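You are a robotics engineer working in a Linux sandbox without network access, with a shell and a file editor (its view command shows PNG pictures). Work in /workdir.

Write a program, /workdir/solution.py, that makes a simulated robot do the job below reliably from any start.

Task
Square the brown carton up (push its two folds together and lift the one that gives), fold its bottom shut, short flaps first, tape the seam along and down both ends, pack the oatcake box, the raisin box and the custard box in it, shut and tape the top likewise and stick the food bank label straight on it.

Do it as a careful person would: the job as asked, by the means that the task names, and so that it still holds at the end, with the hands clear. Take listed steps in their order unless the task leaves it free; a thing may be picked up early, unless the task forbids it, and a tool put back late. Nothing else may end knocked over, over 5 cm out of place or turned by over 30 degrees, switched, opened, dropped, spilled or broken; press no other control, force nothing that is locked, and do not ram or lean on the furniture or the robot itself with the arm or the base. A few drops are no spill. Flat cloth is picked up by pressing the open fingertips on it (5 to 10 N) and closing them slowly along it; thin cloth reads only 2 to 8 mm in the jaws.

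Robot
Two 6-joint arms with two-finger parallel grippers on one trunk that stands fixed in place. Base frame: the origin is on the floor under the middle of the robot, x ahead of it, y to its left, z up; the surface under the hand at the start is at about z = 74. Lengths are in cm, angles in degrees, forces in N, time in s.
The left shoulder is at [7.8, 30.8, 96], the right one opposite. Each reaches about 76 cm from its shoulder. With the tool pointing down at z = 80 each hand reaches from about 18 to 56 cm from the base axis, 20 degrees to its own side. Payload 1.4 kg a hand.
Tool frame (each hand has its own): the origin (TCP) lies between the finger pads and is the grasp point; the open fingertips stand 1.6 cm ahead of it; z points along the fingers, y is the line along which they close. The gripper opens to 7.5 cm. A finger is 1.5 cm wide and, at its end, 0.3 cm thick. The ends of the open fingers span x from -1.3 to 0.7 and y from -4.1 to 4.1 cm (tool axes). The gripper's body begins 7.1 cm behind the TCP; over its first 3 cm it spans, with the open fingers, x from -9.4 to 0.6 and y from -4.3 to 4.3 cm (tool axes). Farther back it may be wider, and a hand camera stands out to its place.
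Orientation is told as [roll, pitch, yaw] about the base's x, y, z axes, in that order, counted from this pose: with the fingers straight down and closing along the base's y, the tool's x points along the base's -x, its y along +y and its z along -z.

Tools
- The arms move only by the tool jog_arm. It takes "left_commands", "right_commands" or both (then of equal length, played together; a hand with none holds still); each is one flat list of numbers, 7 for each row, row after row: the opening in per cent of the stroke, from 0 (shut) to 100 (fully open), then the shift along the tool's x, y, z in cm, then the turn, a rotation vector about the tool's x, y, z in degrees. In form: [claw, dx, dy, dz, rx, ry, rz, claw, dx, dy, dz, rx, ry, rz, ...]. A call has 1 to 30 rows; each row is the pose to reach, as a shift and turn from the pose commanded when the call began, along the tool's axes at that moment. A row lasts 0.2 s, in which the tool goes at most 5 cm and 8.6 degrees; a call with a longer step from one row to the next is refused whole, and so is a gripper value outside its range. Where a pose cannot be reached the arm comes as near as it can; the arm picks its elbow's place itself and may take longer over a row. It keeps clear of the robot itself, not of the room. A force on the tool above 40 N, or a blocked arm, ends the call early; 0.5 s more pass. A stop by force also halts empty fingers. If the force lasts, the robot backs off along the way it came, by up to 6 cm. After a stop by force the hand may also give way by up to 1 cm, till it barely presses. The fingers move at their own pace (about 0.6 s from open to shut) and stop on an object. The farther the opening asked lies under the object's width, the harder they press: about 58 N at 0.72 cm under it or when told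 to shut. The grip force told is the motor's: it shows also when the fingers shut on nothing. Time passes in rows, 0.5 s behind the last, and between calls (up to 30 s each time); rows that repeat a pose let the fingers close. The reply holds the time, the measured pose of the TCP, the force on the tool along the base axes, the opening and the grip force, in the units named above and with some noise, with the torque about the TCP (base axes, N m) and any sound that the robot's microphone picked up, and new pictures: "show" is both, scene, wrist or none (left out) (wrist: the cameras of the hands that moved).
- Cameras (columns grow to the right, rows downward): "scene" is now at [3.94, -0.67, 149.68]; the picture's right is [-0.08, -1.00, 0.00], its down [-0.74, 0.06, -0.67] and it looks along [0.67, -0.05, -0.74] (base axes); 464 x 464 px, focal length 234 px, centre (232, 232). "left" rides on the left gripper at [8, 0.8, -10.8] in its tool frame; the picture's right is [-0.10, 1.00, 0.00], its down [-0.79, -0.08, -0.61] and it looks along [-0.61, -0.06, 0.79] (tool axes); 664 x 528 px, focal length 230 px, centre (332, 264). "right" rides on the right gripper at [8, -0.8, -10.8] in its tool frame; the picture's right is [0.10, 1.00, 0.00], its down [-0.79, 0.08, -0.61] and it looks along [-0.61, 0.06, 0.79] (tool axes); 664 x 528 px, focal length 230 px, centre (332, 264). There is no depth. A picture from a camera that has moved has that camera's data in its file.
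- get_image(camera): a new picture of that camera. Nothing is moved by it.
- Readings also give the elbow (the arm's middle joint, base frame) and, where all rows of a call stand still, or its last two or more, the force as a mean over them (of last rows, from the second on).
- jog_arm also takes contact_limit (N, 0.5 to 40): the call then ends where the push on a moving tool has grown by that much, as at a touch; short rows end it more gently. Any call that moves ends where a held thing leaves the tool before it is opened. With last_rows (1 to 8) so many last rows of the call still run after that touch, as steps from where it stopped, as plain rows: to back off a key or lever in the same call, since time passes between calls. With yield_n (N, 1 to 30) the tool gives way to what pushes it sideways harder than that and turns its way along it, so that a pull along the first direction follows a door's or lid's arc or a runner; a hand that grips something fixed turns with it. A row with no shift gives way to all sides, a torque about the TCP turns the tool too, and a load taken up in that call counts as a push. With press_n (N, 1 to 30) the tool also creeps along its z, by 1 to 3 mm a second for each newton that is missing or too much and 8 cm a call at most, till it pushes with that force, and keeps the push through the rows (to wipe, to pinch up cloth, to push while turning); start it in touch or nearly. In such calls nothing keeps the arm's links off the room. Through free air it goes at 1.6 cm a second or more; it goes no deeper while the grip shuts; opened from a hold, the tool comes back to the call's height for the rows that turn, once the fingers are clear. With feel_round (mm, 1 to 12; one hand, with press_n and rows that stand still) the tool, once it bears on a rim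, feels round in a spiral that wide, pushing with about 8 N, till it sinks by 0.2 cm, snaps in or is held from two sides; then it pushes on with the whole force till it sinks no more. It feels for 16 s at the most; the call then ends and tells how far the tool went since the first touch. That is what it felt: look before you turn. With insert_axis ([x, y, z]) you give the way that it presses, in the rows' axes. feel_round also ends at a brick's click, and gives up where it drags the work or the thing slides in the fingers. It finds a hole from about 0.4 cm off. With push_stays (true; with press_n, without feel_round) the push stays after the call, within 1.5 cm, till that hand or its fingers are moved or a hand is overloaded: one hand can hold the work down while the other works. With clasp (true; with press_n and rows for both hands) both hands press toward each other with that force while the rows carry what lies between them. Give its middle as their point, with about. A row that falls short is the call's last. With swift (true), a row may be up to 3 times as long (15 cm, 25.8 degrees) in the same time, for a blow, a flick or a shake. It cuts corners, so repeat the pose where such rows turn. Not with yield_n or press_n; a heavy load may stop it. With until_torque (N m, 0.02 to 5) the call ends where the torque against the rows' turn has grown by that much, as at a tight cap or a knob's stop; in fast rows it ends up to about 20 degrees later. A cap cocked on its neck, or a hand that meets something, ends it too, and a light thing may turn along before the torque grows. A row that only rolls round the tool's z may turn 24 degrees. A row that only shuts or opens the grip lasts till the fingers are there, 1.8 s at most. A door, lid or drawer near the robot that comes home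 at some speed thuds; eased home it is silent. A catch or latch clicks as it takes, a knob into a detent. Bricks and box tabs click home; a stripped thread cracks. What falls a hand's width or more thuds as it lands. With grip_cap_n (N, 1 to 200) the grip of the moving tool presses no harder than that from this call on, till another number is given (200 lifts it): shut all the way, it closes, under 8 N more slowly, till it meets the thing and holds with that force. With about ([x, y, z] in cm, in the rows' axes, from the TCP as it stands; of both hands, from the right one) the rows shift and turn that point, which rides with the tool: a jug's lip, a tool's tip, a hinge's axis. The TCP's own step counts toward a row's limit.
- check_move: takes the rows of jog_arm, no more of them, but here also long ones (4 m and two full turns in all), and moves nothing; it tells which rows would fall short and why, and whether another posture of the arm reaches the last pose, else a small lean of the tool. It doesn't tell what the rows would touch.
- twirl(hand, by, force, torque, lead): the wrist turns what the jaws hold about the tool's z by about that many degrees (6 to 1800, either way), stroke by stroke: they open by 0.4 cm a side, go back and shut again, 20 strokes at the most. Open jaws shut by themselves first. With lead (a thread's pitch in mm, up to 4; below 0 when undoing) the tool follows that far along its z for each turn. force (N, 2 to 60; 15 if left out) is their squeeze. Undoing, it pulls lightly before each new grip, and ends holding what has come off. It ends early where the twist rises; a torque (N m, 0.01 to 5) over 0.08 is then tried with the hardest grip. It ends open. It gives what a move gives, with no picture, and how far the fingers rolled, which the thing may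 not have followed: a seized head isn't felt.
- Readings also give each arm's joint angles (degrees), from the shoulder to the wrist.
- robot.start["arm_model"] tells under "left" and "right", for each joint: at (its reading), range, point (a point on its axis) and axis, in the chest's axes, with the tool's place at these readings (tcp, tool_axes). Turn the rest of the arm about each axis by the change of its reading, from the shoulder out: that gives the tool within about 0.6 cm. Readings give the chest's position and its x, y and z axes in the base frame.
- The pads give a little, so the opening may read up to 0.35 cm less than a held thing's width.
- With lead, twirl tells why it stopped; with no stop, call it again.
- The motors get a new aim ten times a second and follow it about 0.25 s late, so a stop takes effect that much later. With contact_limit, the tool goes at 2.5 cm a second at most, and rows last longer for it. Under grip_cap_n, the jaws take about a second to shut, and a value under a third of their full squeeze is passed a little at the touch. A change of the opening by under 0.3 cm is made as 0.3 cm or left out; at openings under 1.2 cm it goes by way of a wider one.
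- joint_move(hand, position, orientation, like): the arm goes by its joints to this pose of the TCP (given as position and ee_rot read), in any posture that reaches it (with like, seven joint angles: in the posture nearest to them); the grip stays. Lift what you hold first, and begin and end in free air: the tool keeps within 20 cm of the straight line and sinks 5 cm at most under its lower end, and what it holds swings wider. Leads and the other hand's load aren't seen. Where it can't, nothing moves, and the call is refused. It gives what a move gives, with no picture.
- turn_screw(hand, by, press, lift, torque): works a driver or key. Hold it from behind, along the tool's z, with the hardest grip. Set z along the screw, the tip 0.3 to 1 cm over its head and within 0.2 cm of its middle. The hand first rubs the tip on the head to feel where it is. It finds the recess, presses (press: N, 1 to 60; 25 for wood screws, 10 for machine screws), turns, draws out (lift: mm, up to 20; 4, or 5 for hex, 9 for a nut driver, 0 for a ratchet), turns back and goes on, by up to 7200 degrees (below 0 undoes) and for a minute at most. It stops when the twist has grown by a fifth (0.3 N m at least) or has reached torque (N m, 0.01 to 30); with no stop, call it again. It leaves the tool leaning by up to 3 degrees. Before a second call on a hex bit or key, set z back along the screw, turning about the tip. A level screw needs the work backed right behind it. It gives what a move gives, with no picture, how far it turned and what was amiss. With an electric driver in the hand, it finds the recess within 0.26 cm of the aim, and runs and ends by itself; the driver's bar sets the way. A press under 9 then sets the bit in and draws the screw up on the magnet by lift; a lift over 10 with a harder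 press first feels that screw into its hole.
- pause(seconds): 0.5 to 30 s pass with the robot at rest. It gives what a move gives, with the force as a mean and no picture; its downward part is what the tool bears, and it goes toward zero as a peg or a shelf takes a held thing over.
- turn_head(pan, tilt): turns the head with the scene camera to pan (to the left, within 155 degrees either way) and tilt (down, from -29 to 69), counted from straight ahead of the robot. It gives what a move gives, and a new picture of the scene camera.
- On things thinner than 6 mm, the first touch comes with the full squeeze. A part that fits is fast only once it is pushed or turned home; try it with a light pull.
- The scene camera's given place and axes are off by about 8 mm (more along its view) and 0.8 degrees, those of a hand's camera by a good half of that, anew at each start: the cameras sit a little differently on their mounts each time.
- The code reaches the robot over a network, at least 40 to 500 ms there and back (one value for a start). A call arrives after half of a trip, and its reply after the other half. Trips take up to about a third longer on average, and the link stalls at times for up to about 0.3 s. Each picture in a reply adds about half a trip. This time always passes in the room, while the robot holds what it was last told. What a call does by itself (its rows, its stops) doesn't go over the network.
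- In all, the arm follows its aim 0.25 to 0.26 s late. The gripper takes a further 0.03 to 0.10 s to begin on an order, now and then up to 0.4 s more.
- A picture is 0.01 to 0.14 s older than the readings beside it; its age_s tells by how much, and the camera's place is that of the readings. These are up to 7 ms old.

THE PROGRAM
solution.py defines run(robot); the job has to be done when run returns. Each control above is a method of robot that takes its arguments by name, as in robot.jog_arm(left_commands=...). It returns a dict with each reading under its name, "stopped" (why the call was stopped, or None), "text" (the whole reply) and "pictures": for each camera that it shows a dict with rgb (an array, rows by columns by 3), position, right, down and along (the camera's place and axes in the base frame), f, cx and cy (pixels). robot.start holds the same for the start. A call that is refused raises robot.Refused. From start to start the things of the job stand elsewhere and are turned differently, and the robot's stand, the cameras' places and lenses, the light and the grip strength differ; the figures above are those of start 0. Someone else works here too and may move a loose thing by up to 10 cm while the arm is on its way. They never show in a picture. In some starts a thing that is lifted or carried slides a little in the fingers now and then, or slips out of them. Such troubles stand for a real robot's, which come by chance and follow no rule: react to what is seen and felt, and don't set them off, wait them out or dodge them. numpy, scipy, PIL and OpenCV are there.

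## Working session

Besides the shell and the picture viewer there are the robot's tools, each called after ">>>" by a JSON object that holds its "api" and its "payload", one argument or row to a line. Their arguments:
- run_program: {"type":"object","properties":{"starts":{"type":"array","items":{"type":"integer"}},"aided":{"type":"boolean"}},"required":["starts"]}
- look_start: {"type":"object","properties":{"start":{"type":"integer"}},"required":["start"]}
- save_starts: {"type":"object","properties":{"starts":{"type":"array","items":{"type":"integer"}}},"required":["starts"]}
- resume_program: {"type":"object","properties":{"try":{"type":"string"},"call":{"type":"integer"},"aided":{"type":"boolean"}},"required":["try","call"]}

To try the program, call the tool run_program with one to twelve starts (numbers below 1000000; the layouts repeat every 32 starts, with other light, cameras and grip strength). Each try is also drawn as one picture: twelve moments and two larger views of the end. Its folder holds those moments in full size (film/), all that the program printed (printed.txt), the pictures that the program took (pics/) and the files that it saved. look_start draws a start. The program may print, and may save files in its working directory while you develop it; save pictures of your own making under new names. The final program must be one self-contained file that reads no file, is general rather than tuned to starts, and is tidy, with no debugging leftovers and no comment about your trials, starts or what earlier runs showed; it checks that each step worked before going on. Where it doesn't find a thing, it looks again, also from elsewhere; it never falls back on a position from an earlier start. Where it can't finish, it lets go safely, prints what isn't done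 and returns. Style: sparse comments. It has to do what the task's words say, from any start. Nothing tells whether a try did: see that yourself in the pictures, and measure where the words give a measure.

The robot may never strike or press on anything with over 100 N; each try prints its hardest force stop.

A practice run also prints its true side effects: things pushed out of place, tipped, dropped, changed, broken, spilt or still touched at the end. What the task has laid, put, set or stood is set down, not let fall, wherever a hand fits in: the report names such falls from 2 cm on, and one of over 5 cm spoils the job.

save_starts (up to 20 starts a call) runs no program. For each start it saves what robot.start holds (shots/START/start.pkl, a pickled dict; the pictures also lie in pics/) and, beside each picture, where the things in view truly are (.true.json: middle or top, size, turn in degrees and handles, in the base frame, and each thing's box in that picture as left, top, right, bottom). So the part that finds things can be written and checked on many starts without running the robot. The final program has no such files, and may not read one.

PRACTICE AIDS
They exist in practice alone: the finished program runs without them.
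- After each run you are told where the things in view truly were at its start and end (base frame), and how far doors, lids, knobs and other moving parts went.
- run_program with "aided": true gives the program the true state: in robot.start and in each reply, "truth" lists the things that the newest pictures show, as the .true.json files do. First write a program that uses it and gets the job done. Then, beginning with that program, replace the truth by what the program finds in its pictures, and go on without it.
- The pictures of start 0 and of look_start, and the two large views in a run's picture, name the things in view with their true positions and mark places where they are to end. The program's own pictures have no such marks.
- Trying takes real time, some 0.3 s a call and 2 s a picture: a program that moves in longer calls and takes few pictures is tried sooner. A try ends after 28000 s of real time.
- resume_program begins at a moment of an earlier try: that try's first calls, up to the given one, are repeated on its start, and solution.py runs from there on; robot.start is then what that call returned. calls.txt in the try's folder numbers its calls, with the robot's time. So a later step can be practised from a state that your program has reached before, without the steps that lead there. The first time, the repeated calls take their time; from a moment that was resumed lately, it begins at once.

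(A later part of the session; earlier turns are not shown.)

```bash
cd /workdir && sed -n 1,430p src/job.py
```

```text
# ---------------------------------------------------------------- looking and recovering

class Worker(Body):
    def __init__(self, robot):
        super().__init__(robot)
        self.table = Block((65, -10, TABLE - 10), 0, (90, 150, 10))
        self.things, self.packed, self.put_down = {}, [], None
        self.form, self.hinge, self.limp, self.ride = FLAT_FORM, UPTURNED, True, 1.1
        self.label = self.gun_home = self.feeder_home = self.holder = None
        pictures = robot.start['pictures']
        self.white = {hand: table_shade(View(pictures[hand]))[1] for hand in HANDS}
        self.mount = {hand: find_hand_mount(pictures[hand], self.white[hand], self.arm[hand]) for hand in HANDS}

    def blocks(self, *without):
        return [self.table] + [b for name, b in self.things.items() if name not in without]

    def slack(self, hand, aims, *without):
        """The least room, in cm, that these aims leave to the joints' limits and to things not meant to be touched."""
        least = np.inf
        for aim in aims:
            q, margin = aim.joints(hand)
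            if margin < 0:
                return margin - 10
            s = balls(hand, q, (aim.grip or 0) * 0.075)
            asked = balls(hand, q + give(hand, q, aim.p, aim.f)) if aim.f.any() else s
            least = min(least, margin / 3, off_plate(s), off_plate(asked), *(b.gap(s) for b in self.blocks(*without)[1:]))
        return least

    def go(self, left=None, right=None, **options):
        if not self.move(left, right, **options):
            raise Trouble('an arm was stopped')

    def one(self, hand, aims, **options):
        self.go(**{hand: aims}, **options)

    def both(self, aims, **options):
        self.go(*map(aims, HANDS), **options)

    def leave(self, hand):
        way, self.arm[hand].way_out = self.arm[hand].way_out, []
        self.one(hand, way, step=1.5)

    def wait(self, seconds):
        self.take(self.robot.pause(seconds=seconds))

    def look(self):
        view = View(self.robot.get_image(camera='scene')['pictures']['scene'], self.mount['scene'])
        arms = np.vstack([self.shape(h, ik(h, arm.p, arm.R)[0]) for h, arm in self.arm.items()])
        self.sight = Sight(view, table_shade(view)[0], arms)
        return self.sight

    def peer(self, hand):
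        """A look through a hand's camera, with the dark fingers left out."""
        sight = Sight(View(self.robot.get_image(camera=hand)['pictures'][hand], self.mount[hand]), self.white[hand])
        arm = self.arm[hand]
        wedge = sight.area([arm.point(A(0.7, s * (arm.width / 2 + y), z)) for s in (1, -1) for y, z in ((1, 2.4), (6, -6), (6, -13))])
        sight.seen = 1 - cv2.dilate(cv2.medianBlur(fingers(sight.shade), 15), KERNEL) * wedge
        return sight

    def seek(self, name, finder):
        """Finds a thing in the newest picture, or else from other places."""
        found = finder(self.sight)
        for pan, tilt in ((25, 62), (-25, 62)):
            if found is None:
                self.take(self.robot.turn_head(pan=pan, tilt=tilt))
                found = finder(self.look())
                self.take(self.robot.turn_head(**HEAD))
        for hand in HANDS:
            if found is None:
                self.travel(**{hand: LOOKOUT[hand]})
                found = finder(self.peer(hand))
                self.rest()
        if found is None:
            raise Trouble(f'the {name} is not to be seen as it should be')
        return found

    def survey(self):
        self.rest()
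        self.look()
        for name in BOXES:
            if name not in self.packed:
                self.things[name] = self.seek(name, lambda sight: sight.box(name, self.top))
        self.things['gun'] = self.seek('tape gun', lambda sight: sight.gun(self.top))
        self.find_label(self.label is None)
        note(self, 'survey')

    def find_label(self, needed):
        def finder(sight):
            return sight.label(Block((self.edge + 36, self.side - 50, TABLE), 0, (36, 100, 5)))

        self.label = self.seek('label', finder) if needed else finder(self.sight) or self.label
        self.things['feeder'] = Block(self.label.at(1.4), self.label.yaw, (14.2, 12, 7.6))

    def likeliest(self, sight, forms, guesses=()):
        fits = [(sight.card(self.top, self.things.get('gun'), form, guess), form) for form, guess in zip_longest(forms, guesses)]
        return max((f for f in fits if f[0] and f[0].fit > 0.88), key=lambda f: f[0].fit, default=None)

    def find_carton(self, *forms):
        """Surveys the table and finds the carton in the form it last had, or in the likeliest of those given."""
        self.survey()
        self.things['carton'], self.form = self.seek('carton', lambda sight: self.likeliest(sight, forms or [self.form]))
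        note(self, 'carton')
        return self.things['carton']

    def expect(self, place, form=None):
        self.form = form or self.form
        self.things['carton'] = Block(place.foot, place.yaw, self.form.size)

    def unmoved(self, name, old, new, within):
        note(self, 'unmoved', name, new and (new.foot - old.foot)[:2], new and round(wrap(new.yaw - old.yaw, 180), 1), getattr(new, 'fit', ''))
        if new is None or norm(new.foot - old.foot) > within or abs(wrap(new.yaw - old.yaw, 180)) > 5 * within:
            raise Trouble(f'the {name} has moved')
        return new

    def confirm_carton(self):
        carton = self.things['carton']
        self.unmoved('carton', carton, self.look().card(self.top, self.things.get('gun'), self.form, carton), 1.6)

    def back_off(self):
        """Sets down what a hand still holds and takes both hands clear."""
        for hand, arm in self.arm.items():
            if arm.width < 1 and arm.load:
                arm.held = arm.load = self.put_down = None
            way, arm.way_out, arm.loose = arm.way_out, [], arm.loose and self.holder is not None
            if not way and norm(arm.p - REST[hand].p) > 4:
                grip = arm.grip if arm.held is not None or arm.grip < 5 and arm.width < 0.15 else min(100, arm.width / 0.075 + 30)
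                here = Aim(arm.p, arm.R, TCP, grip=grip)
                backward = -arm.R[:, 2] * (arm.held is None)
                options = [here.but(by) for by in (backward * 5 + Z * 3, backward * 2 + Z * 5, Z * 5, Z * 2)]
                way = [here, next((aim for aim in options if self.slack(hand, [aim], *self.things) > 0), here)]
            if way:
                self.move(**{hand: way}, step=1.2)
        for _ in range(3):
            try:
                return self.put_down and self.put_down()
            except Trouble as trouble:
                print(f'setting down: {trouble}')

    def attempt(self, step, *args, tries=6):
        for left in reversed(range(tries)):
            try:
                return step(*args)
            except Trouble as trouble:
                print(f'{step.__name__}: {trouble}')
                self.back_off()
                if not left:
                    raise


# ---------------------------------------------------------------- the job

class Job(Worker):
    def begin(self):
        self.rest()
        self.mount['scene'] = find_mount(self.take(self.robot.turn_head(**HEAD))['pictures']['scene'])
        self.edge, self.side = self.look().table()
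        self.top = Block((self.edge + 26, self.side - 63, TABLE), 0, (52, 126, 5))
        self.find_carton()

    def make_room(self):
        """Eases the label feeder back a little where it leaves the carton too little room."""
        for _ in range(3):
            self.find_carton()
            label, self.feeder_home = self.label, self.feeder_home or self.label
            by = min(56 - self.things['feeder'].corners()[:, 0].min(), 4 - norm(label.foot - self.feeder_home.foot))
            if by < 0.7:
                return
            way = (-3, 4), (-2.5, -4.5), (1, -4.5), (3.2, -4.5)
            ways = [(hand, [label_aim(label, hand, *at, 0, tilt) for at in way]) for hand in HANDS for tilt in (60, 54)]
            hand, way = max(ways, key=lambda way: min(self.slack(*way, 'feeder'), 2))
            arm, along = self.arm[hand], label.W @ X
            self.travel(**{hand: way[0]})
            self.one(hand, way[1:3], step=2)
            self.steady(hand)
            arm.way_out = way[2::-1]
            self.one(hand, way[3], step=0.6)
            start, push = arm.point(), 4
            while push < 26 and (moved := (arm.point() - start) @ along) < by - 0.4:
                push += 2 * (moved < 0.6) + 0.8
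                self.one(hand, way[3].but(along * moved, p=start, f=along * push), step=0.5)
                note(self, 'feeder', 'food bank label', moved, push)
            self.leave(hand)

    @property
    def spot(self):
        """Where the carton is worked on."""
        limit = self.things['feeder'].corners()[:, 0].min() - 15
        return Block((max(min(39, limit), self.edge + 9), -1, TABLE), 0, self.form.size)

    # ------------------------------------------------------------ boxes

    @property
    def verge(self):
        """How far to the left the boxes have to lie to be out of the way."""
        return min(25.5, self.side - 21)

    def grasps(self, name, options):
        box, rated = self.things[name], []
        for grasp in options:
            aims = [box_aim(box, grasp, up, 100) for up in (0, 5)]
            if min(aim.joints('left')[1] for aim in aims) > 3:
                room = min(self.slack('left', aims[:1], name), 0.5)
                rated.append((abs(grasp[0]) * 3 + abs(grasp[1]) / 2 + abs(grasp[2]) * 2 - room * 25, room, grasp))
        return [grasp for _, room, grasp in sorted(rated) if room > -0.8]

    def lift_box(self, name, grasp):
        box = self.things[name]
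        self.travel(box_aim(box, grasp, 5, 100))
        self.go(box_aim(box, grasp, 3.2))
        box = blend(box, self.unmoved(name, box, self.peer('left').box(name, Block(box.foot, 0, (24, 24, 4))), 2.4), 0.9)
        self.go(box_aim(box, grasp, 2.8))
        self.steady('left')
        self.go(box_aim(box, grasp), step=1)
        if self.left.p[2] > self.left.aim.point(TCP)[2] + 1:
            raise Trouble(f'a finger came down on the {name}')
        self.go(box_aim(box, grasp, grip=0), hold=5, grip_cap_n=12)
        note(self, 'box', name, self.left.width)
        if abs(self.left.width - box.size[1]) > 0.7:
            raise Trouble(f'missed the {name}')
        del self.things[name]
        aim = self.left.aim
        along = aim.R.T @ box.W
        self.left.held = np.array([[*(aim.at + along @ A(x, 0, 2)), 3] for x in np.linspace(-1, 1, 3) * (box.size[0] / 2 - 2)])
        self.left.load, self.put_down = (1.2, aim.at), lambda: self.set_box(name, box, grasp)
        self.go(box_aim(box, grasp, 5.5), step=2)

    def release(self, by):
        self.left.held = self.left.load = self.put_down = None
        self.go(self.left.aim.but(grip=min(100, (self.left.width + by) / 0.075)), hold=3)

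    def set_box(self, name, place, grasp):
        self.travel(box_aim(place, grasp, 5.5))
        self.go([box_aim(place, grasp, 1.5), box_aim(place, grasp, -0.2)], step=1.2)
        self.release(1.7)
        self.things[name] = place
        self.go(box_aim(place, grasp, 5))

    def parking(self, name, grasp, handy):
        """A free place at the left for a box held so; if handy, one where an upright hand can take it again."""
        box, level = self.things[name], (grasp[0], grasp[1], 0, grasp[3])
        others = self.blocks(name)[1:] + [Block((50, self.verge - 42, TABLE), 0, (70, 80, 5))]
        places = [Block((x, y, TABLE), yaw, box.size) for x in np.arange(max(self.edge + 4.5, 27), 64, 1.5)
                  for y in np.arange(self.side - 4.5, self.verge + 2.5, -1) for yaw in (0, 90, 180, -90)]
        for place in sorted(places, key=lambda b: b.foot[0] - b.foot[1] + abs(wrap(b.yaw - box.yaw)) / 40):
            rim = place.rim()
            if rim[:, 0].min() < self.edge + 1.5 or rim[:, 1].max() > self.side - 1.5 or min(b.gap(rim) for b in others) < 2.7:
                continue
            slack = [self.slack('left', [box_aim(place, g, up, 97) for up in (0, 5.5)], name)
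                     for g in (level, *pack_grasps(name))]
            if slack[0] > 0.5 and (not handy or max(slack[1:]) > 1):
                return place, level
        return None

    def park(self, name):
        options = [(shift, pitch, side, turn) for turn in (0, 180) for shift in (0, 2, -2)
                   for pitch in range(-50, 51, 10) for side in (0, 8, -8, 16, -16, 24, -24)]
        for handy, grasp in product((True, False), self.grasps(name, options)[:6]):
            found = self.parking(name, grasp, handy)
            if found:
                self.lift_box(name, grasp)
                self.set_box(name, *found)
                return True
        return False

    def clear_table(self):
        zone = Block((50, self.verge - 40, TABLE), 0, (70, 80, 5))
        for _ in range(6):
            self.find_carton()
            names = [name for name in BOXES if name in self.things and zone.gap(self.things[name].rim()) < 0]
            if not names:
                return
            if not any(self.park(name) for name in sorted(names, key=lambda name: -self.things[name].foot[1])):
                break
        raise Trouble('no way to move the boxes aside')

    # ------------------------------------------------------------ squaring up

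    def opening_slack(self, flat):
        swept = Block(flat.at(0, 6), flat.yaw, (25.2, 49.4, 15))
        room = min(spacing(b, swept) for name, b in self.things.items() if name != 'carton')
        room = min(room, flat.at(-14, 6)[0] - self.edge, flat.corners()[:, 0].min() - self.edge + 2)
        if room < 0:
            return room - 3
        tube = Block(flat.at(0, 7.6), flat.yaw, TUBE)
        feel, hold = pin_aims(flat)
        right = [raise_aim(flat, 0.2, a, out) for a, out in ((0, 2.5), (45, 0), (90, 0), (140, 0))]
        right += [upend_aim(tube, 0, *more, grip=100) for more in ((45, -2.5), (27, 2.5, 0))]
        return min(room, self.slack('right', right, 'carton'), self.slack('left', [feel.but(Z * 5, f=Z * 0), feel, hold], 'carton'))

    def flat_place(self, flat):
        places = [Block((x, y, TABLE), yaw, FLAT) for x in np.arange(35, 54, 1.0) for y in range(-26, -3, 2) for yaw in range(-20, 21, 5)]
        places.sort(key=lambda b: norm(b.foot - flat.foot) + abs(b.yaw - flat.yaw) / 6 + abs(b.yaw) / 4 + abs(b.foot[1] + 13) / 3)
        best = -np.inf, None
        for place in places:
            best = max(best, (self.opening_slack(place), place), key=lambda b: b[0])
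            if best[0] > 1.2:
                break
        return best

    def drag(self, flat, place):
        self.travel(*(drag_aim(flat, h, 6) for h in HANDS))
        self.confirm_carton()
        self.both(lambda h: drag_aim(flat, h, 0.2), step=1.5)
        z = {h: self.arm[h].point()[2] - TABLE for h in HANDS}
        way = [blend(flat, place, t) for t in np.linspace(0, 1, 5)]
        pull = {h: unit(drag_aim(place, h, 0).p - drag_aim(flat, h, 0).p + 1e-3) * 3 - Z * 6 for h in HANDS}
        self.both(lambda h: [drag_aim(flat, h, z[h], -Z * 6)] + [drag_aim(b, h, z[h], pull[h]) for b in way], step=1.2)
        self.both(lambda h: [drag_aim(place, h, z[h], -Z * 3), drag_aim(place, h, z[h]), drag_aim(place, h, 6)])
        self.expect(place)

    def lay_out(self):
        """Slides the flat carton to where both hands can open it."""
        for _ in range(3):
            flat = self.things['carton']
            slack, place = self.flat_place(flat)
            note(self, 'lay', place.foot, place.yaw, slack, self.opening_slack(flat))
            if self.opening_slack(flat) > min(slack - 0.5, 0.7) and abs(flat.yaw) < 22:
                return
            self.drag(flat, place)
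            self.find_carton()

    def pin(self, flat):
        """Gets the left fingertip onto the lower layer; returns the table's height as the right one reads it."""
        def aim(x, z, press=0):
            return feel.but(flat.W @ A(x + 1.6, 0, z), f=-Z * press)

        (feel, hold), over = pin_aims(flat), raise_aim(flat, 0, 0, 2.5)
        self.travel(aim(-1.6, 5), over.but(Z * 8))
        self.confirm_carton()
        self.go(aim(-1.6, -0.8), over.but(-Z * 0.6), step=1.2)
        z, floor = (self.arm[h].point()[2] - TABLE for h in HANDS)
        self.go(aim(-1.6, z, 11))
        bare, x, up = self.left.point()[2], 1.0, np.interp(flat.foot[1], [-24, -16], [0.3, 0.45])
        for _ in range(5):
            self.left.way_out = [aim(x, z + 0.7), aim(x - 2.5, z + 2), aim(x - 2.5, 7)]
            self.go([aim(x - 2.6, z + up + 0.4), aim(x - 1.8, z + up), aim(x, z + up)], step=0.5)
            height = self.left.point()[2] - TABLE - z
            self.go(aim(x, z + 0.35, 11))
            thickness = self.left.point()[2] - bare
            note(self, 'pin', height, thickness)
            if 0.12 < thickness < 0.55:
                hold = hold.but(p=self.left.aim.p)
                self.go(hold, turn=3)
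                self.left.way_out = [hold.but(flat.W @ A(*by), f=Z * 0) for by in ((0, 0, 0.4), (-2, 0, 1.7), (-3, 0, 7))]
                note(self, 'pinned', hold.f)
                return floor
            self.go([aim(x, z + 2), aim(x - 2.6, z + 2)], step=1)
            x, up = x + 0.8 * (thickness < 0.55), up - height + (0.7 if thickness < 0.55 else 0.85)
        raise Trouble('found no hold on the lower layer')

    def see_fold(self, flat):
        """The carton's outline when flat, and how far its wall stands up, with the hands on it."""
        guesses = flat, Block(flat.at(0, 7.6), flat.yaw, TUBE)
        carton, self.form = self.likeliest(self.look(), (FLAT_FORM, TUBE_FORM), guesses) or (None, self.form)
        if carton is None:
            raise Trouble('lost sight of the carton')
        self.things['carton'] = carton
        note(self, 'carton')
        return unfolded(carton, self.form)

    def square_up(self):
        flat, angle = unfolded(self.find_carton(FLAT_FORM, TUBE_FORM), self.form)
        if angle > 85:
            return
        if self.form is FLAT_FORM:
            self.lay_out()
            flat = self.things['carton']
        floor = self.pin(flat)
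        flat, angle = self.see_fold(flat)
        self.go(right=[raise_aim(flat, floor + 0.25, max(angle - 20, 0), out) for out in (2, -2.4)], step=0.6)
        touch = (self.right.aim.p - self.right.point()) @ flat.W @ Y - 2 if angle < 5 else 0
        note(self, 'under', touch)
        self.go(right=[raise_aim(flat, floor, max(a, angle - 20), touch * (1 - a / 90), 6 if a < 5 else 4.5)
                       for a in (0, 3, 10, 20, 30, 45, 60)], step=1.2)
        note(self, 'raised')
        if self.see_fold(flat)[1] < 40:
            raise Trouble('the fold did not come up')
        bend = 139
        for _ in range(3):
            self.go(right=[raise_aim(flat, floor, a, 0, 4) for a in np.linspace(75, bend, 6)], step=1.2)
            note(self, 'bent', bend)
            self.wait(8)
            self.go(right=[raise_aim(flat, floor, a, 1) for a in (bend - 10, 112, 100)] + [raise_aim(flat, floor, 88, 5)], step=1.5)
            angle = self.see_fold(flat)[1]
            if not 55 < angle < 88:
                break
            bend = min(bend + (91 - angle) * 1.5, 152)
        self.go(right=self.right.aim.but((0, -3, 3)))
        self.leave('left')
        if unfolded(self.find_carton(FLAT_FORM, TUBE_FORM), self.form)[1] < 84:
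            raise Trouble('the carton is not square')

    def tip_up(self, lying, spot):
        """Takes the lying carton by its upper near flap, draws it upright and carries it to the spot."""
        near = Block(lying.at(spot.foot[0] - lying.at(lying.size[0] / 2 + WIDE)[0]), lying.yaw, lying.size)
        goal = Block(spot.at(-lying.size[0] / 2 - WIDE - 1), spot.yaw, lying.size)
        way = [upend_aim(lying, 0, 50, -3, grip=100).but((0, -3, 2)), upend_aim(lying, 0, 45, -2.5, 0, 100), upend_aim(lying, 0, up=0, grip=100)]
        self.travel(right=way[0])
        self.confirm_carton()
        self.right.way_out, self.right.loose = way[::-1], True
        self.go(right=way[1:], step=2)
        self.go(right=[upend_aim(lying, 0, up=0, grip=45), upend_aim(lying, 10, grip=32), upend_aim(lying, 20, grip=20)], step=1.5)
        self.go(right=upend_aim(lying, 20), hold=4, grip_cap_n=20)
        note(self, 'pinched', self.right.width)
        if not 0.1 < self.right.width < 1:
            raise Trouble('missed the flap')
        self.right.way_out, self.right.loose = [upend_aim(near, 70, 55, -4, grip=100)], False
        self.go(right=[upend_aim(blend(lying, near, min((a - 20) / 40, 1)), a, up=a / 55) for a in range(27, 91, 9)], step=2, turn=3)
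        note(self, 'stood')
        self.right.way_out = []
        start, end = (upend_aim(place, 90, up=2.6) for place in (near, goal))
        self.go(right=[start, end.but(Y * np.clip(end.p[1] - start.p[1], -2, 2)), end], step=1.2, turn=3)
        note(self, 'carried')
        self.go(right=[upend_aim(goal, 90, up=0.3), upend_aim(goal, 90, up=0.3, grip=50)], step=1, hold=2)
        self.go(right=[upend_aim(goal, 90, 60, -5, grip=70), upend_aim(goal, 90, 50, -6, grip=70).but((-2, -3, 0))], step=1.5)

    def stand_up(self, hinge, form):
        def lying():
            carton = self.find_carton(form, upright)
            right = upright if self.sight.open_above(carton) else form
            if self.form is not right:
                self.find_carton(right)
            return self.things['carton'] if right is form else None

        upright = standing(hinge, 0, 0, 0)
        for _ in range(4):
            carton = lying()
            if carton is None:
```

```bash
cd /workdir && sed -n 431,902p src/job.py
```

```text
                self.hinge = hinge
                return
            if abs(carton.yaw) > 20 or self.slack('right', [upend_aim(carton, 0, up=0, grip=100)], 'carton') < -0.5:
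                self.swing(A(max(43, self.edge + 14), -4, TABLE), -carton.yaw, True)
            else:
                self.tip_up(carton, self.spot)
                self.expect(self.spot, upright)
        raise Trouble('the carton did not stand up')

    # ------------------------------------------------------------ moving the carton

    def clasp(self, aim, force):
        """Brings both fingertips onto opposite walls; returns how far out of their aims they bear."""
        self.travel(*(aim(h, 3.5, 0).but(Z * 2.5) for h in HANDS))
        self.confirm_carton()
        self.both(lambda h: aim(h, 1.5, 0), step=2)
        self.steady(*HANDS)
        self.both(lambda h: [aim(h, 0, 0), aim(h, -0.3, min(force, 4))], step=0.7)
        out = np.mean([(self.arm[h].point() - aim(h, 0, 0).p) @ (aim(h, 1, 0).p - aim(h, 0, 0).p) for h in HANDS])
        note(self, 'clasp', round(out, 2))
        if abs(out) > 1.2:
            raise Trouble('the fingers did not meet the walls')
        return out

    def swing(self, goal, turn, lying=False):
        """Holds two opposite walls between shut fingertips, slides the carton and turns it as far as the arms allow."""
        def aim(h, out, f, t=0, up=0):
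            centre = carton.foot + (goal - carton.foot) * t + Z * ((LYING[2] if lying else self.hinge) - 2.8 + up)
            return clasp_aim(centre, way + by * t, reach, h, 40 if carton.size[2] < self.hinge + 6 else 48, out, f, lead * (t > 0))

        carton = self.things['carton']
        pairs = [(90 + wrap(carton.yaw + offset, 180), reach) for offset, reach in ((0, LONG), (90, WIDE))[:2 - lying]]
        strokes = [(np.clip(way + turn, 45, 135) - way, way, reach) for way, reach in pairs if abs(way - 90) < 53 or lying]
        by, way, reach = min(strokes, key=lambda s: abs(turn - s[0]))
        lead, force = np.clip(by / 5, -1, 1) * (0.3 + 0.55 * len(self.packed)), 2.5 if self.limp else 5 + 0.7 * len(self.packed)
        out = self.clasp(aim, force)
        self.both(lambda h: [aim(h, out, force, t) for t in np.linspace(0, 1, 9)], step=1, hold=1)
        note(self, 'swung')
        self.both(lambda h: [aim(h, out, 0, 1), aim(h, 2, 0, 1), aim(h, 2.5, 0, 1, 3)], step=1)
        self.expect(Block(goal, carton.yaw + by, carton.size))

    def shove(self, by):
        """Pushes the carton away, or draws it nearer, by the two ends of a long wall."""
        carton, way = self.things['carton'], np.sign(by)
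        goal = Block(carton.foot + X * by, 0, carton.size)
        self.travel(*(shove_aim(carton, h, way, 3).but((0, 2 * SIDE[h], 2)) for h in HANDS))
        self.confirm_carton()
        self.both(lambda h: shove_aim(carton, h, way, 1.5), step=2)
        self.steady(*HANDS)
        push = X * way * 0.5 * len(self.packed)
        self.both(lambda h: [shove_aim(place, h, way).but(f=push) for place in (carton, goal)], step=0.7, hold=1)
        self.both(lambda h: [shove_aim(goal, h, way, 1.5), shove_aim(goal, h, way, 2).but((0, 4 * SIDE[h], 3))], step=1.5)
        self.expect(goal)

    def position(self, place=None, taped_end=False):
        """Brings the standing carton square onto its place; if asked, with its taped end to the left."""
        for _ in range(9):
            carton, goal = self.find_carton(), (place or self.spot).foot
            turn, off = -carton.yaw, carton.foot - goal
            if taped_end and self.sight.taped(carton, self.hinge + 0.3, -1) > self.sight.taped(carton, self.hinge + 0.3, 1) + 0.3:
                turn = (turn + 200) % 360 - 20 if abs(turn) < 20 else wrap(turn + 180)
            if abs(turn) > 8 or abs(off[1]) > 3:
                self.swing(goal, turn)
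            elif not max(-1.6, self.edge + 8 - goal[0]) < off[0] < np.clip(42 - goal[0], 1.6, 3):
                self.shove(-off[0])
            else:
                return carton
        raise Trouble('the carton does not come into place')

    def topple(self):
        """Lets the shut carton down on its far side, pivoting between two fingertips."""
        def aim(h, out, f, angle=0):
            return topple_aim(carton, edge, h, angle, out, f)

        carton = self.find_carton(standing(UPTURNED))
        if self.sight.taped(carton, UPTURNED + 0.3, 1) < 0.3:
            return
        carton, edge = self.position(), self.spot.at(-6)
        out = self.clasp(aim, 6)
        self.both(lambda h: [aim(h, out, 6, a) for a in range(0, 91, 10)], step=1, hold=2)
        note(self, 'toppled')
        self.both(lambda h: [aim(h, out, 0, 90), aim(h, 2, 0, 90), aim(h, 3.5, 0, 90).but(Z * 3)], step=1)
        self.expect(Block(edge + X * LYING[0] / 2, 0, LYING), LYING_FORM)
        carton = self.find_carton(LYING_FORM)
        if self.sight.taped(carton, LYING[2], 1) > 0.3:
            raise Trouble('the carton did not tip over')

    # ------------------------------------------------------------ flaps

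    def touch_flaps(self, aims, confirm=True):
        """Brings fingertips onto flaps; aims gives their poses by how far off the card they are."""
        self.travel(**aims(3))
        if confirm:
            self.confirm_carton()
        self.go(**aims(1.5))
        self.steady(*aims(0))
        self.go(**aims(0), step=1)

    def crease(self, carton, long, hands, angles, brace=None):
        """Folds flaps, matching the fingers' push to how far they lag; a hand that braces the carton feels it slide."""
        others = {h: arm.aim.but(p=arm.point()) for h, arm in self.arm.items() if h not in hands and arm.aim.f.any()}
        push, resist, slide, down, across = 5.5 if long else 4, 0, 0, dict.fromkeys(hands, 0), carton.W @ X
        for angle in angles:
            for _ in range(5 if angle < 70 else 3):
                aims = {h: flap_aim(carton, self.hinge, h, long, angle, 0, push, down[h]) for h in hands}
                sideways = sum(aim.f for aim in aims.values()) * (0.6, 0.6, 0) + across * resist
                self.go(**{h: aim.but(across * np.clip(slide, -1, 1)) for h, aim in aims.items()},
                        **{h: aim.but(f=aim.f - sideways) for h, aim in others.items()}, step=1)
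                slide = (self.arm[brace].point() - others[brace].p) @ across if brace else 0
                off = {h: self.arm[h].point(aim.at) - aim.p - across * slide for h, aim in aims.items()}
                lag = np.mean([flap_axes(carton, h, long, angle)[0] @ off[h] for h in hands])
                note(self, 'crease' if long else 'crs', angle, round(lag, 2), round(push, 1), round(resist, 1), A(*down.values()), 'brown carton')
                push, resist = np.clip(push + 1.8 * lag, 2, 12 if long else 7), np.clip(resist + 2 * slide, -5, 5)
                for h in hands:
                    down[h] = np.clip(down[h] + 1.5 * (off[h][2] - lag * sin(angle)), -2 * max(cos(angle), 0), 3)
                if lag < 0.45:
                    break
            if not -5 < lag < 2:
                raise Trouble('a flap does not follow the finger')

    def leave_flaps(self, carton, long, angles):
        self.go(**{h: [flap_aim(carton, self.hinge, h, long, a, 1.5) for a in np.linspace(angle - 12, 45, 5)] for h, angle in angles.items()}, step=1.5)

    def fold_short(self):
        """Bends the short flaps well past level, so that they stay down; boxes inside stop the right one."""
        carton, before = self.position(), self.form
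        deep = ['left'] if self.packed else HANDS
        self.touch_flaps(lambda out: {h: flap_aim(carton, self.hinge, h, False, 0, out) for h in HANDS})
        self.crease(carton, False, HANDS, (14, 24, 34, 46, 60, 75, 92))
        self.crease(carton, False, deep, (110, 130, 147, 159))
        self.wait(4)
        self.leave_flaps(carton, False, {h: 159 if h in deep else 92 for h in HANDS})
        self.both(lambda h: flap_aim(carton, self.hinge, h, False, 40, 4), step=2)
        note(self, 'short')
        self.find_carton(standing(self.hinge, 90, 0, 0), before)
        if self.form is before:
            raise Trouble('a short flap still stands')
        self.limp = False

    def long_flaps(self):
        """Finds the carton, and by how much each hand's flap is folded: the near one is the left hand's."""
        forms = {standing(self.hinge, 90, near, far): far for near, far in product((0, 25, 53), repeat=2)}
        carton = self.find_carton(*forms)
        note(self, 'flaps', self.sight.near_flap(carton, self.hinge), forms[self.form])
        return {'left': self.sight.near_flap(carton, self.hinge), 'right': forms[self.form]}

    def fold_far(self, carton, start):
        """The right hand folds the empty carton's far flap while the left one braces the near wall."""
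        def flap(*more):
            return flap_aim(carton, self.hinge, 'right', True, *more)

        def wall(*more):
            return flap_aim(carton, self.hinge, 'left', True, 0, *more).but(carton.W @ A(0, -5, -7.3))

        self.touch_flaps(lambda out: {'left': wall(out), 'right': flap(start, out)})
        self.go(wall(0, 1))
        self.crease(carton, True, ['right'], [a for a in LONG_STEPS if a > start], 'left')
        self.go(wall(0), flap(90, 0, 9))
        self.wait(4)
        self.leave_flaps(carton, True, {'right': 90})
        self.go(wall(3), self.right.aim.but((-1, -6, 3)), step=2)

    def fold_near(self, carton, start):
        """The left hand folds the near flap while the right one holds the carton down by the far one."""
        def press(z, f=0):
            return Aim(carton.at(2.8 + min(z, 3) ** 2 / 9, -4, self.hinge + z), carton.W @ lean(90, 32), f=-Z * f, grip=0)

        self.touch_flaps(lambda out: {'left': flap_aim(carton, self.hinge, 'left', True, start, out + 0.7), 'right': press(4 + out)})
        self.go(right=[press(2, 3), press(0.4, 8), press(0.4, 15)], step=1)
        self.crease(carton, True, ['left'], [a for a in LONG_STEPS if a > start], 'right')
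        self.go(flap_aim(carton, self.hinge, 'left', True, 90, 0, 9), press(0.4, 9))
        self.wait(4)
        self.leave_flaps(carton, True, {'left': 90})
        self.go(self.left.aim.but((0, 3, 3)), [press(0.4), press(7), press(7).but(-Y * 5)], step=1.5)

    def fold_packed(self, carton, start):
        """The right hand keeps its short flap down under the near flap; the left then steadies the carton on that one."""
        def flap(hand):
            return lambda out: {hand: flap_aim(carton, self.hinge, hand, True, start[hand], out)}

        def short(*more):
            return flap_aim(carton, self.hinge, 'right', False, *more).but(carton.W @ X * 2.6, R=carton.W @ lean(90, 32), at=TIP, grip=0)

        aside = Block(carton.at(0, 5), carton.yaw, carton.size)
        self.touch_flaps(lambda out: {**flap('left')(out), 'right': short(45, out)})
        self.go(right=[short(70, 0, 2), short(95, 0, 11)], step=1)
        self.crease(carton, True, ['left'], [a for a in LONG_STEPS[:8] if a > start['left']])
        self.go(right=[short(85), short(50, 3), short(30, 5)], step=1.5)
        self.crease(carton, True, ['left'], LONG_STEPS[8:])
        self.leave_flaps(carton, True, {'left': 90})
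        self.go([flap_aim(aside, self.hinge, 'left', True, *more) for more in ((45, 1.5), (56,), (74, 0, 3), (90, 0, 11))], step=1.2)
        self.touch_flaps(flap('right'), False)
        self.crease(carton, True, ['right'], [a for a in LONG_STEPS if a > start['right']])
        self.go(flap_aim(aside, self.hinge, 'left', True, 90, 0, 9), flap_aim(carton, self.hinge, 'right', True, 90, 0, 9))
        self.wait(4)
        self.leave_flaps(carton, True, {'right': 90})
        self.leave_flaps(aside, True, {'left': 90})
        self.go(self.left.aim.but((0, 3, 4)), self.right.aim.but((-1, -6, 3)))

    def fold_long(self):
        for _ in range(4):
            folded = self.long_flaps()
            if min(folded.values()) > 30:
                return
            carton, start = self.position(), {h: np.clip(angle - 12, 0, 40) for h, angle in folded.items()}
            if self.packed:
                self.fold_packed(carton, start)
            elif folded['right'] < 30:
                self.fold_far(carton, start['right'])
            else:
                self.fold_near(carton, start['left'])
            note(self, 'short')
        raise Trouble('a long flap still stands')

    def hold(self, carton):
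        """Presses both long flaps shut under the left hand's open jaws."""
        above = carton.size[2] - self.hinge
        self.travel(hold_aim(carton, self.hinge, above + 3))
        self.confirm_carton()
        self.steady('left')
        self.go([hold_aim(carton, self.hinge, min(z, above), f) for z, f in ((4, 0), (2, 3), (0.4, 8), (0.4, 15))], step=1)
        note(self, 'held')
        if abs(self.left.point()[2] - self.left.aim.p[2]) > 1.3:
            raise Trouble('the flaps do not lie flat')
        self.things['carton'] = Block(carton.foot, carton.yaw, (*carton.size[:2], self.hinge + 0.3))

    # ------------------------------------------------------------ tape

    def confirm_gun(self, gun):
        return self.unmoved('tape gun', gun, self.peer('right').gun(Block(gun.at(6), 0, (36, 36, 6))), 2.5)

    def swivel_gun(self, to):
        """Slides and turns the gun on the table toward a place, as far as the wrist allows."""
        def within_reach(t, turn):
            return all(swivel_aim(blend(gun, to, k, 360), turn).joints('right')[1] > 2 for k in np.linspace(0, t, 9))

        gun = self.things['gun']
        share, turn = next((way for way in product((1, 0.75, 0.5, 0.25), (0, 180)) if within_reach(*way)), (0, 0))
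        if not share:
            raise Trouble('the tape gun is out of reach')
        way = [blend(gun, to, t, 360) for t in np.linspace(0, share, 5)]
        self.travel(right=swivel_aim(gun, turn, 8, 100))
        self.confirm_gun(gun)
        self.go(right=swivel_aim(gun, turn), step=2)
        self.go(right=swivel_aim(gun, turn, 0, 0), hold=3, grip_cap_n=200)
        if not 1.5 < self.right.width < 3.6:
            raise Trouble('missed the tape gun')
        self.go(right=[swivel_aim(place, turn, 0.5) for place in way] + [swivel_aim(way[-1], turn)], step=1, turn=3)
        self.go(right=swivel_aim(way[-1], turn, 0, 100), hold=2)
        self.go(right=swivel_aim(way[-1], turn, 8))
        self.things['gun'] = way[-1]
        self.survey()

    def gun_slack(self, gun):
        return self.slack('right', [gun_aim(gun, up) for up in (0, 8)], 'gun')

    def gun_station(self, gun):
        """The nearest place for the gun where the hand can take it the way it tapes with."""
        places = [Gun(gun.foot + (x, y, 0), yaw) for x, y, yaw in product(range(-10, 7, 2), range(-10, 11, 2), range(20, 61, 5))]
        others = self.blocks('gun')[1:] + [Block(self.spot.foot, 0, (40, 54, 10))]
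        for place in sorted(places, key=lambda g: norm(g.at(9.5) - gun.at(9.5)) + abs(g.yaw - gun.yaw) / 6):
            if place.at(-9)[0] > self.edge and self.gun_slack(place) > 3.5 and min(b.gap(place.rim()) for b in others) > 2:
                return place
        raise Trouble('no place to take the tape gun from')

    def ready_gun(self):
        self.survey()
        self.gun_home = self.gun_home or self.things['gun']
        for _ in range(4):
            if self.gun_slack(self.things['gun']) < 1:
                self.swivel_gun(self.gun_station(self.things['gun']))

    def stow_gun(self):
        """Leaves the gun as it was found."""
        for _ in range(3):
            self.survey()
            gun, home = self.things['gun'], self.gun_home
            if norm(gun.at(9.5) - home.at(9.5)) < 2 and abs(gun.yaw - home.yaw) < 10:
                return
            self.swivel_gun(home)
        raise Trouble('the tape gun is not back in its place')

    def take_gun(self):
        gun = self.things['gun']
        self.travel(right=gun_aim(gun, 8))
        self.go(right=gun_aim(gun, 3.5))
        seen = self.confirm_gun(gun)
        self.go(right=gun_aim(seen, 3))
        self.steady('right')
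        self.go(right=gun_aim(seen), step=1.2)
        self.go(right=gun_aim(seen, grip=0), hold=4, grip_cap_n=200)
        note(self, 'gun', self.right.width)
        if not 1.5 < self.right.width < 3.6:
            raise Trouble('missed the tape gun')
        place = seen if self.gun_slack(gun) > 2 else self.gun_station(gun)
        del self.things['gun']
        self.right.held = np.column_stack([(GUN_BALLS[:, :3] - HANDLE) @ GUN_GRIP, GUN_BALLS[:, 3]])
        self.right.load, self.put_down = (4.5, GUN_GRIP.T @ X * 8), lambda: self.set_gun(place)
        self.go(right=gun_aim(seen, 10, 0), step=2)
        note(self, 'gunup', 'red tape gun', self.right.p)
        return place

    def set_gun(self, place):
        self.travel(right=gun_aim(place, 9, 0), step=3, turn=6)
        note(self, 'gundown', 'red tape gun', self.right.p, self.right.width)
        self.go(right=[gun_aim(place, 3, 0), gun_aim(place, 0.5, 0)], step=1.2)
        self.right.held = self.right.load = self.put_down = None
        self.go(right=gun_aim(place, 0.2, 0), step=1)
        self.go(right=gun_aim(place, 0.2), hold=3)
        self.things['gun'] = place
        self.go(right=gun_aim(place, 8), step=2)

    def run_tape(self, carton):
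        """Lays tape up the right end wall and along the seam to just past its middle.

        The height that the roller rides at, as read, also tells by how much the camera misjudges its distance.
        """
        def aim(*more):
            return roller_aim(carton, self.hinge, roller, 0.6 * (1.7 - self.ride), *more)

        def roll(y, z, fy=0, fz=0, **options):
            self.go(hold_aim(carton, self.hinge, 0.4, 15, 0.6 * fy), aim(y, z, fy, fz), step=0.7, **options)
            at = carton.W.T @ (self.right.point(roller) - carton.at(z=self.hinge))
            note(self, 'roll', round(y, 1), round(z, 1), fy, fz, at)
            return at[1:]

        roller = GUN_GRIP.T @ (ROLLER - HANDLE)
        self.travel(right=aim(-LONG - 6, -3), step=3, turn=6)
        self.steady('right')
        seen = self.look().roller(self.right.point(roller))
        note(self, 'roller', seen is not None and seen - self.right.point(roller))
        if seen is None:
            raise Trouble('the tape gun sits askew in the hand')
        roller = self.right.R.T @ (seen - self.right.p)
        low = max(-6.5, 5 - self.hinge)
        roll(-LONG - 3.5, low)
        self.steady('right')
        self.right.way_out = [aim(-LONG - 5, 0), aim(-LONG - 6, 5)]
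        wall = roll(-LONG + 0.3, low, hold=1)[0]
        pressed = min(roll(wall, low, 6.5)[0], wall + 1)
        roll(pressed, low, 6.5)
        roll(pressed, self.ride - 2.4, 6.5)
        for z in np.arange(self.ride - 1.6, 4.5, 0.6):
            y, top = roll(wall, z, 2.5)
            if y > wall + 1.8:
                break
        else:
            raise Trouble('the roller did not get over the edge')
        self.right.way_out = []
        for y, force in ((2.8, 2), (2.4, 7.5), (2.4, 7.5)):
            top = roll(wall + y, top - 0.3, 0, -force)[1] + 0.2
        self.ride = np.clip(top, 0.3, 2.4)
        roll(wall + 14.4, top, 0.9, -7.5)
        self.go(right=[aim(wall + 14.4, top), aim(wall + 13, top + 4), aim(wall + 4, top + 6)], step=1.2)

    def tape_end(self, second):
        self.ready_gun()
        carton = self.position(taped_end=second)
        self.hold(carton)
        place = self.take_gun()
        self.run_tape(carton)
        self.set_gun(place)
        self.go([hold_aim(carton, self.hinge, 0.4), hold_aim(carton, self.hinge, 5)], step=1.2)
        self.travel(REST['left'], inspect_aim(carton, self.hinge))
        down = self.peer('right').tape_down(carton, self.hinge)
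        carton = self.find_carton(standing(self.hinge), self.form)
        along = min(self.sight.taped(carton, self.hinge + 0.3, side) for side in (-1, 1)[:1 + second])
        note(self, 'taped', along, down)
        if along < 0.9 or down < 3:
            raise Trouble('the tape does not cover the seam and the end')
        self.expect(carton, standing(self.hinge))

    # ------------------------------------------------------------ packing

    def pack(self, name):
        self.position()
        options = pack_grasps(name)
        if not self.grasps(name, options) and self.park(name):
            self.position()
        if not self.grasps(name, options):
            raise Trouble(f'no hold on the {name}')
        carton = self.things['carton']
        aims = pack_way(carton, BOXES[name], len(self.packed))
        self.lift_box(name, self.grasps(name, options)[0])
        self.travel(aims[0], step=3)
        self.steady('left')
        self.confirm_carton()
        for i, aim in enumerate(aims[1:]):
            self.left.way_out = aims[i::-1]
            self.go(aim, step=1.2)
            note(self, 'pack', name)
        self.release(1)
        self.leave('left')
        note(self, 'pack', name)
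        if not self.peer('left').patches(name, Block(carton.foot, carton.yaw, (15, 22, 8)), 8, 2):
            raise Trouble(f'the {name} is not in the carton')
        self.packed.append(name)

    # ------------------------------------------------------------ label

    def take_label(self):
        """Pinches the end that overhangs the feeder and peels the label off; returns the hand and its tilt."""
        def rating(hand, tilt):
            way = [label_aim(label, hand, *more, tilt=tilt) for more in ((-3, 2), (-1.5, 0), (1.5, 0), (-2, 12))]
            return min(self.slack(hand, way, 'feeder'), 2.5) - tilt / 50

        self.find_label(True)
        label = self.label
        hand, tilt = max(product(HANDS, (48, 55, 62, 68)), key=lambda way: rating(*way) - (way[1] < 55))
        self.travel(**{hand: label_aim(label, hand, -3, 2, tilt=tilt)})
        self.unmoved('label', label, self.peer(hand).label(Block(label.foot, 0, (30, 30, 8))), 3)
        self.one(hand, label_aim(label, hand, -1.5, tilt=tilt))
        self.steady(hand)
        self.one(hand, label_aim(label, hand, 1.5, tilt=tilt), step=1)
        self.arm[hand].loose = True
        self.one(hand, label_aim(label, hand, 1.5, 1, 0, tilt), hold=6, grip_cap_n=15)
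        note(self, 'pinch', hand, tilt, 'food bank label')
        self.one(hand, [label_aim(label, hand, 1, 4, 0, tilt), label_aim(label, hand, -2, 12, 0, tilt)], step=1.5)
        self.arm[hand].held = np.array([[0, 0, 4, 4], [0, 1.5 * SIDE[hand], 8.5, 4]])
        return hand, tilt

    def stick_label(self):
        limit = self.things['feeder'].corners()[:, 0].min() - 21
        carton = self.position(Block((max(min(39, limit), self.edge + 9, 33), -1, TABLE), 0, LABEL))
        hand, tilt = self.holder = self.holder or self.take_label()
        other, s = HANDS[hand == 'left'], SIDE[hand]
        hover, goal = (Block(carton.at(x, s * y, UPRIGHT + 0.2), carton.yaw, LABEL) for x, y in ((-2.5, 5), (2.6, 0)))
        self.travel(**{hand: stick_aim(hover, hand, tilt, -3, 11)})
        self.steady(hand)
        self.confirm_carton()
        end = Block(hover.at(0, -5.5 * s, 3), hover.yaw, LABEL)
        seen = self.sight.label_end(end, s)
        note(self, 'over', 'food bank label', carton.yaw, seen and seen.foot - end.foot, seen and seen.yaw)
        self.arm[hand].held = self.holder = None
        if seen is None:
            self.arm[hand].loose = False
            raise Trouble('the label is not in the hand')
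        place = goal
        self.one(hand, stick_aim(place, hand, tilt, -3, 10.5))
        self.steady(hand)
        self.one(hand, [stick_aim(place, hand, tilt, -9.7 * (1 - cos(a)), 0.7 + 9.7 * sin(a)) for a in (48, 36, 24, 12, 0)], step=0.8)
        note(self, 'laid', 'food bank label')
        self.travel(**{other: rub_aim(goal, other, 0, 4, 5)})
        self.one(other, [rub_aim(goal, other, 0, *more) for more in ((3.8, 0), (3.8, 0, 6), (3.8, 1), (0.3, 1.5), (0.3, 0), (0.3, 0, 9))], step=1)
        self.one(hand, stick_aim(place, hand, tilt, 0.3, 1.2, 20), hold=3)
        self.one(hand, [stick_aim(place, hand, tilt, 4.5, 1.2, 20), stick_aim(place, hand, tilt, 12, 6, 20)], step=0.8)
        self.arm[hand].loose = False
        self.one(other, [rub_aim(goal, other, 0, 0.3, up) for up in (0, 1.5, 6)], step=1.5)

    def smooth_label(self):
        """Presses the label down all over, and checks that it lies straight."""
        carton = self.position()
        label = self.sight.stuck_label(carton, Block(carton.at(z=UPRIGHT + 0.2), carton.yaw, LABEL))
        note(self, 'done', 'food bank label', carton.yaw, label and label.foot - carton.foot, label and label.yaw)
        if label is None or abs(wrap(label.yaw - carton.yaw, 180)) > 8:
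            raise Trouble('the label does not lie straight on the top')
        self.travel(rub_aim(label, 'left', 0, -3.8, 4))
        self.confirm_carton()
        for y, x in product((-3.8, 0, 3.8), (-2.2, 2.2)):
            self.go([rub_aim(label, 'left', x, y, *more) for more in ((1.5,), (0,), (0, 6), (0,), (1.5,))], step=1.5)
        self.go(self.left.aim.but(Z * 4))

    def plan(self):
        def shut(end):
            return [(f'fold the {end} short flaps', self.fold_short), (f'fold the {end} long flaps', self.fold_long),
                    (f'tape one end of the {end}', self.tape_end, False), (f'tape the other end of the {end}', self.tape_end, True)]

        return [('find the things', self.begin), ('clear the table', self.clear_table), ('make room', self.make_room),
                ('square the carton up', self.square_up), ('stand it on end', self.stand_up, UPTURNED, TUBE_FORM), *shut('bottom'),
                ('tip it over', self.topple), ('stand it upright', self.stand_up, UPRIGHT, LYING_FORM),
                *((f'pack the {name}', self.pack, name) for name in BOXES), *shut('top'),
                ('stick the label on', self.stick_label), ('press the label down', self.smooth_label), ('put the tape gun back', self.stow_gun)]
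```

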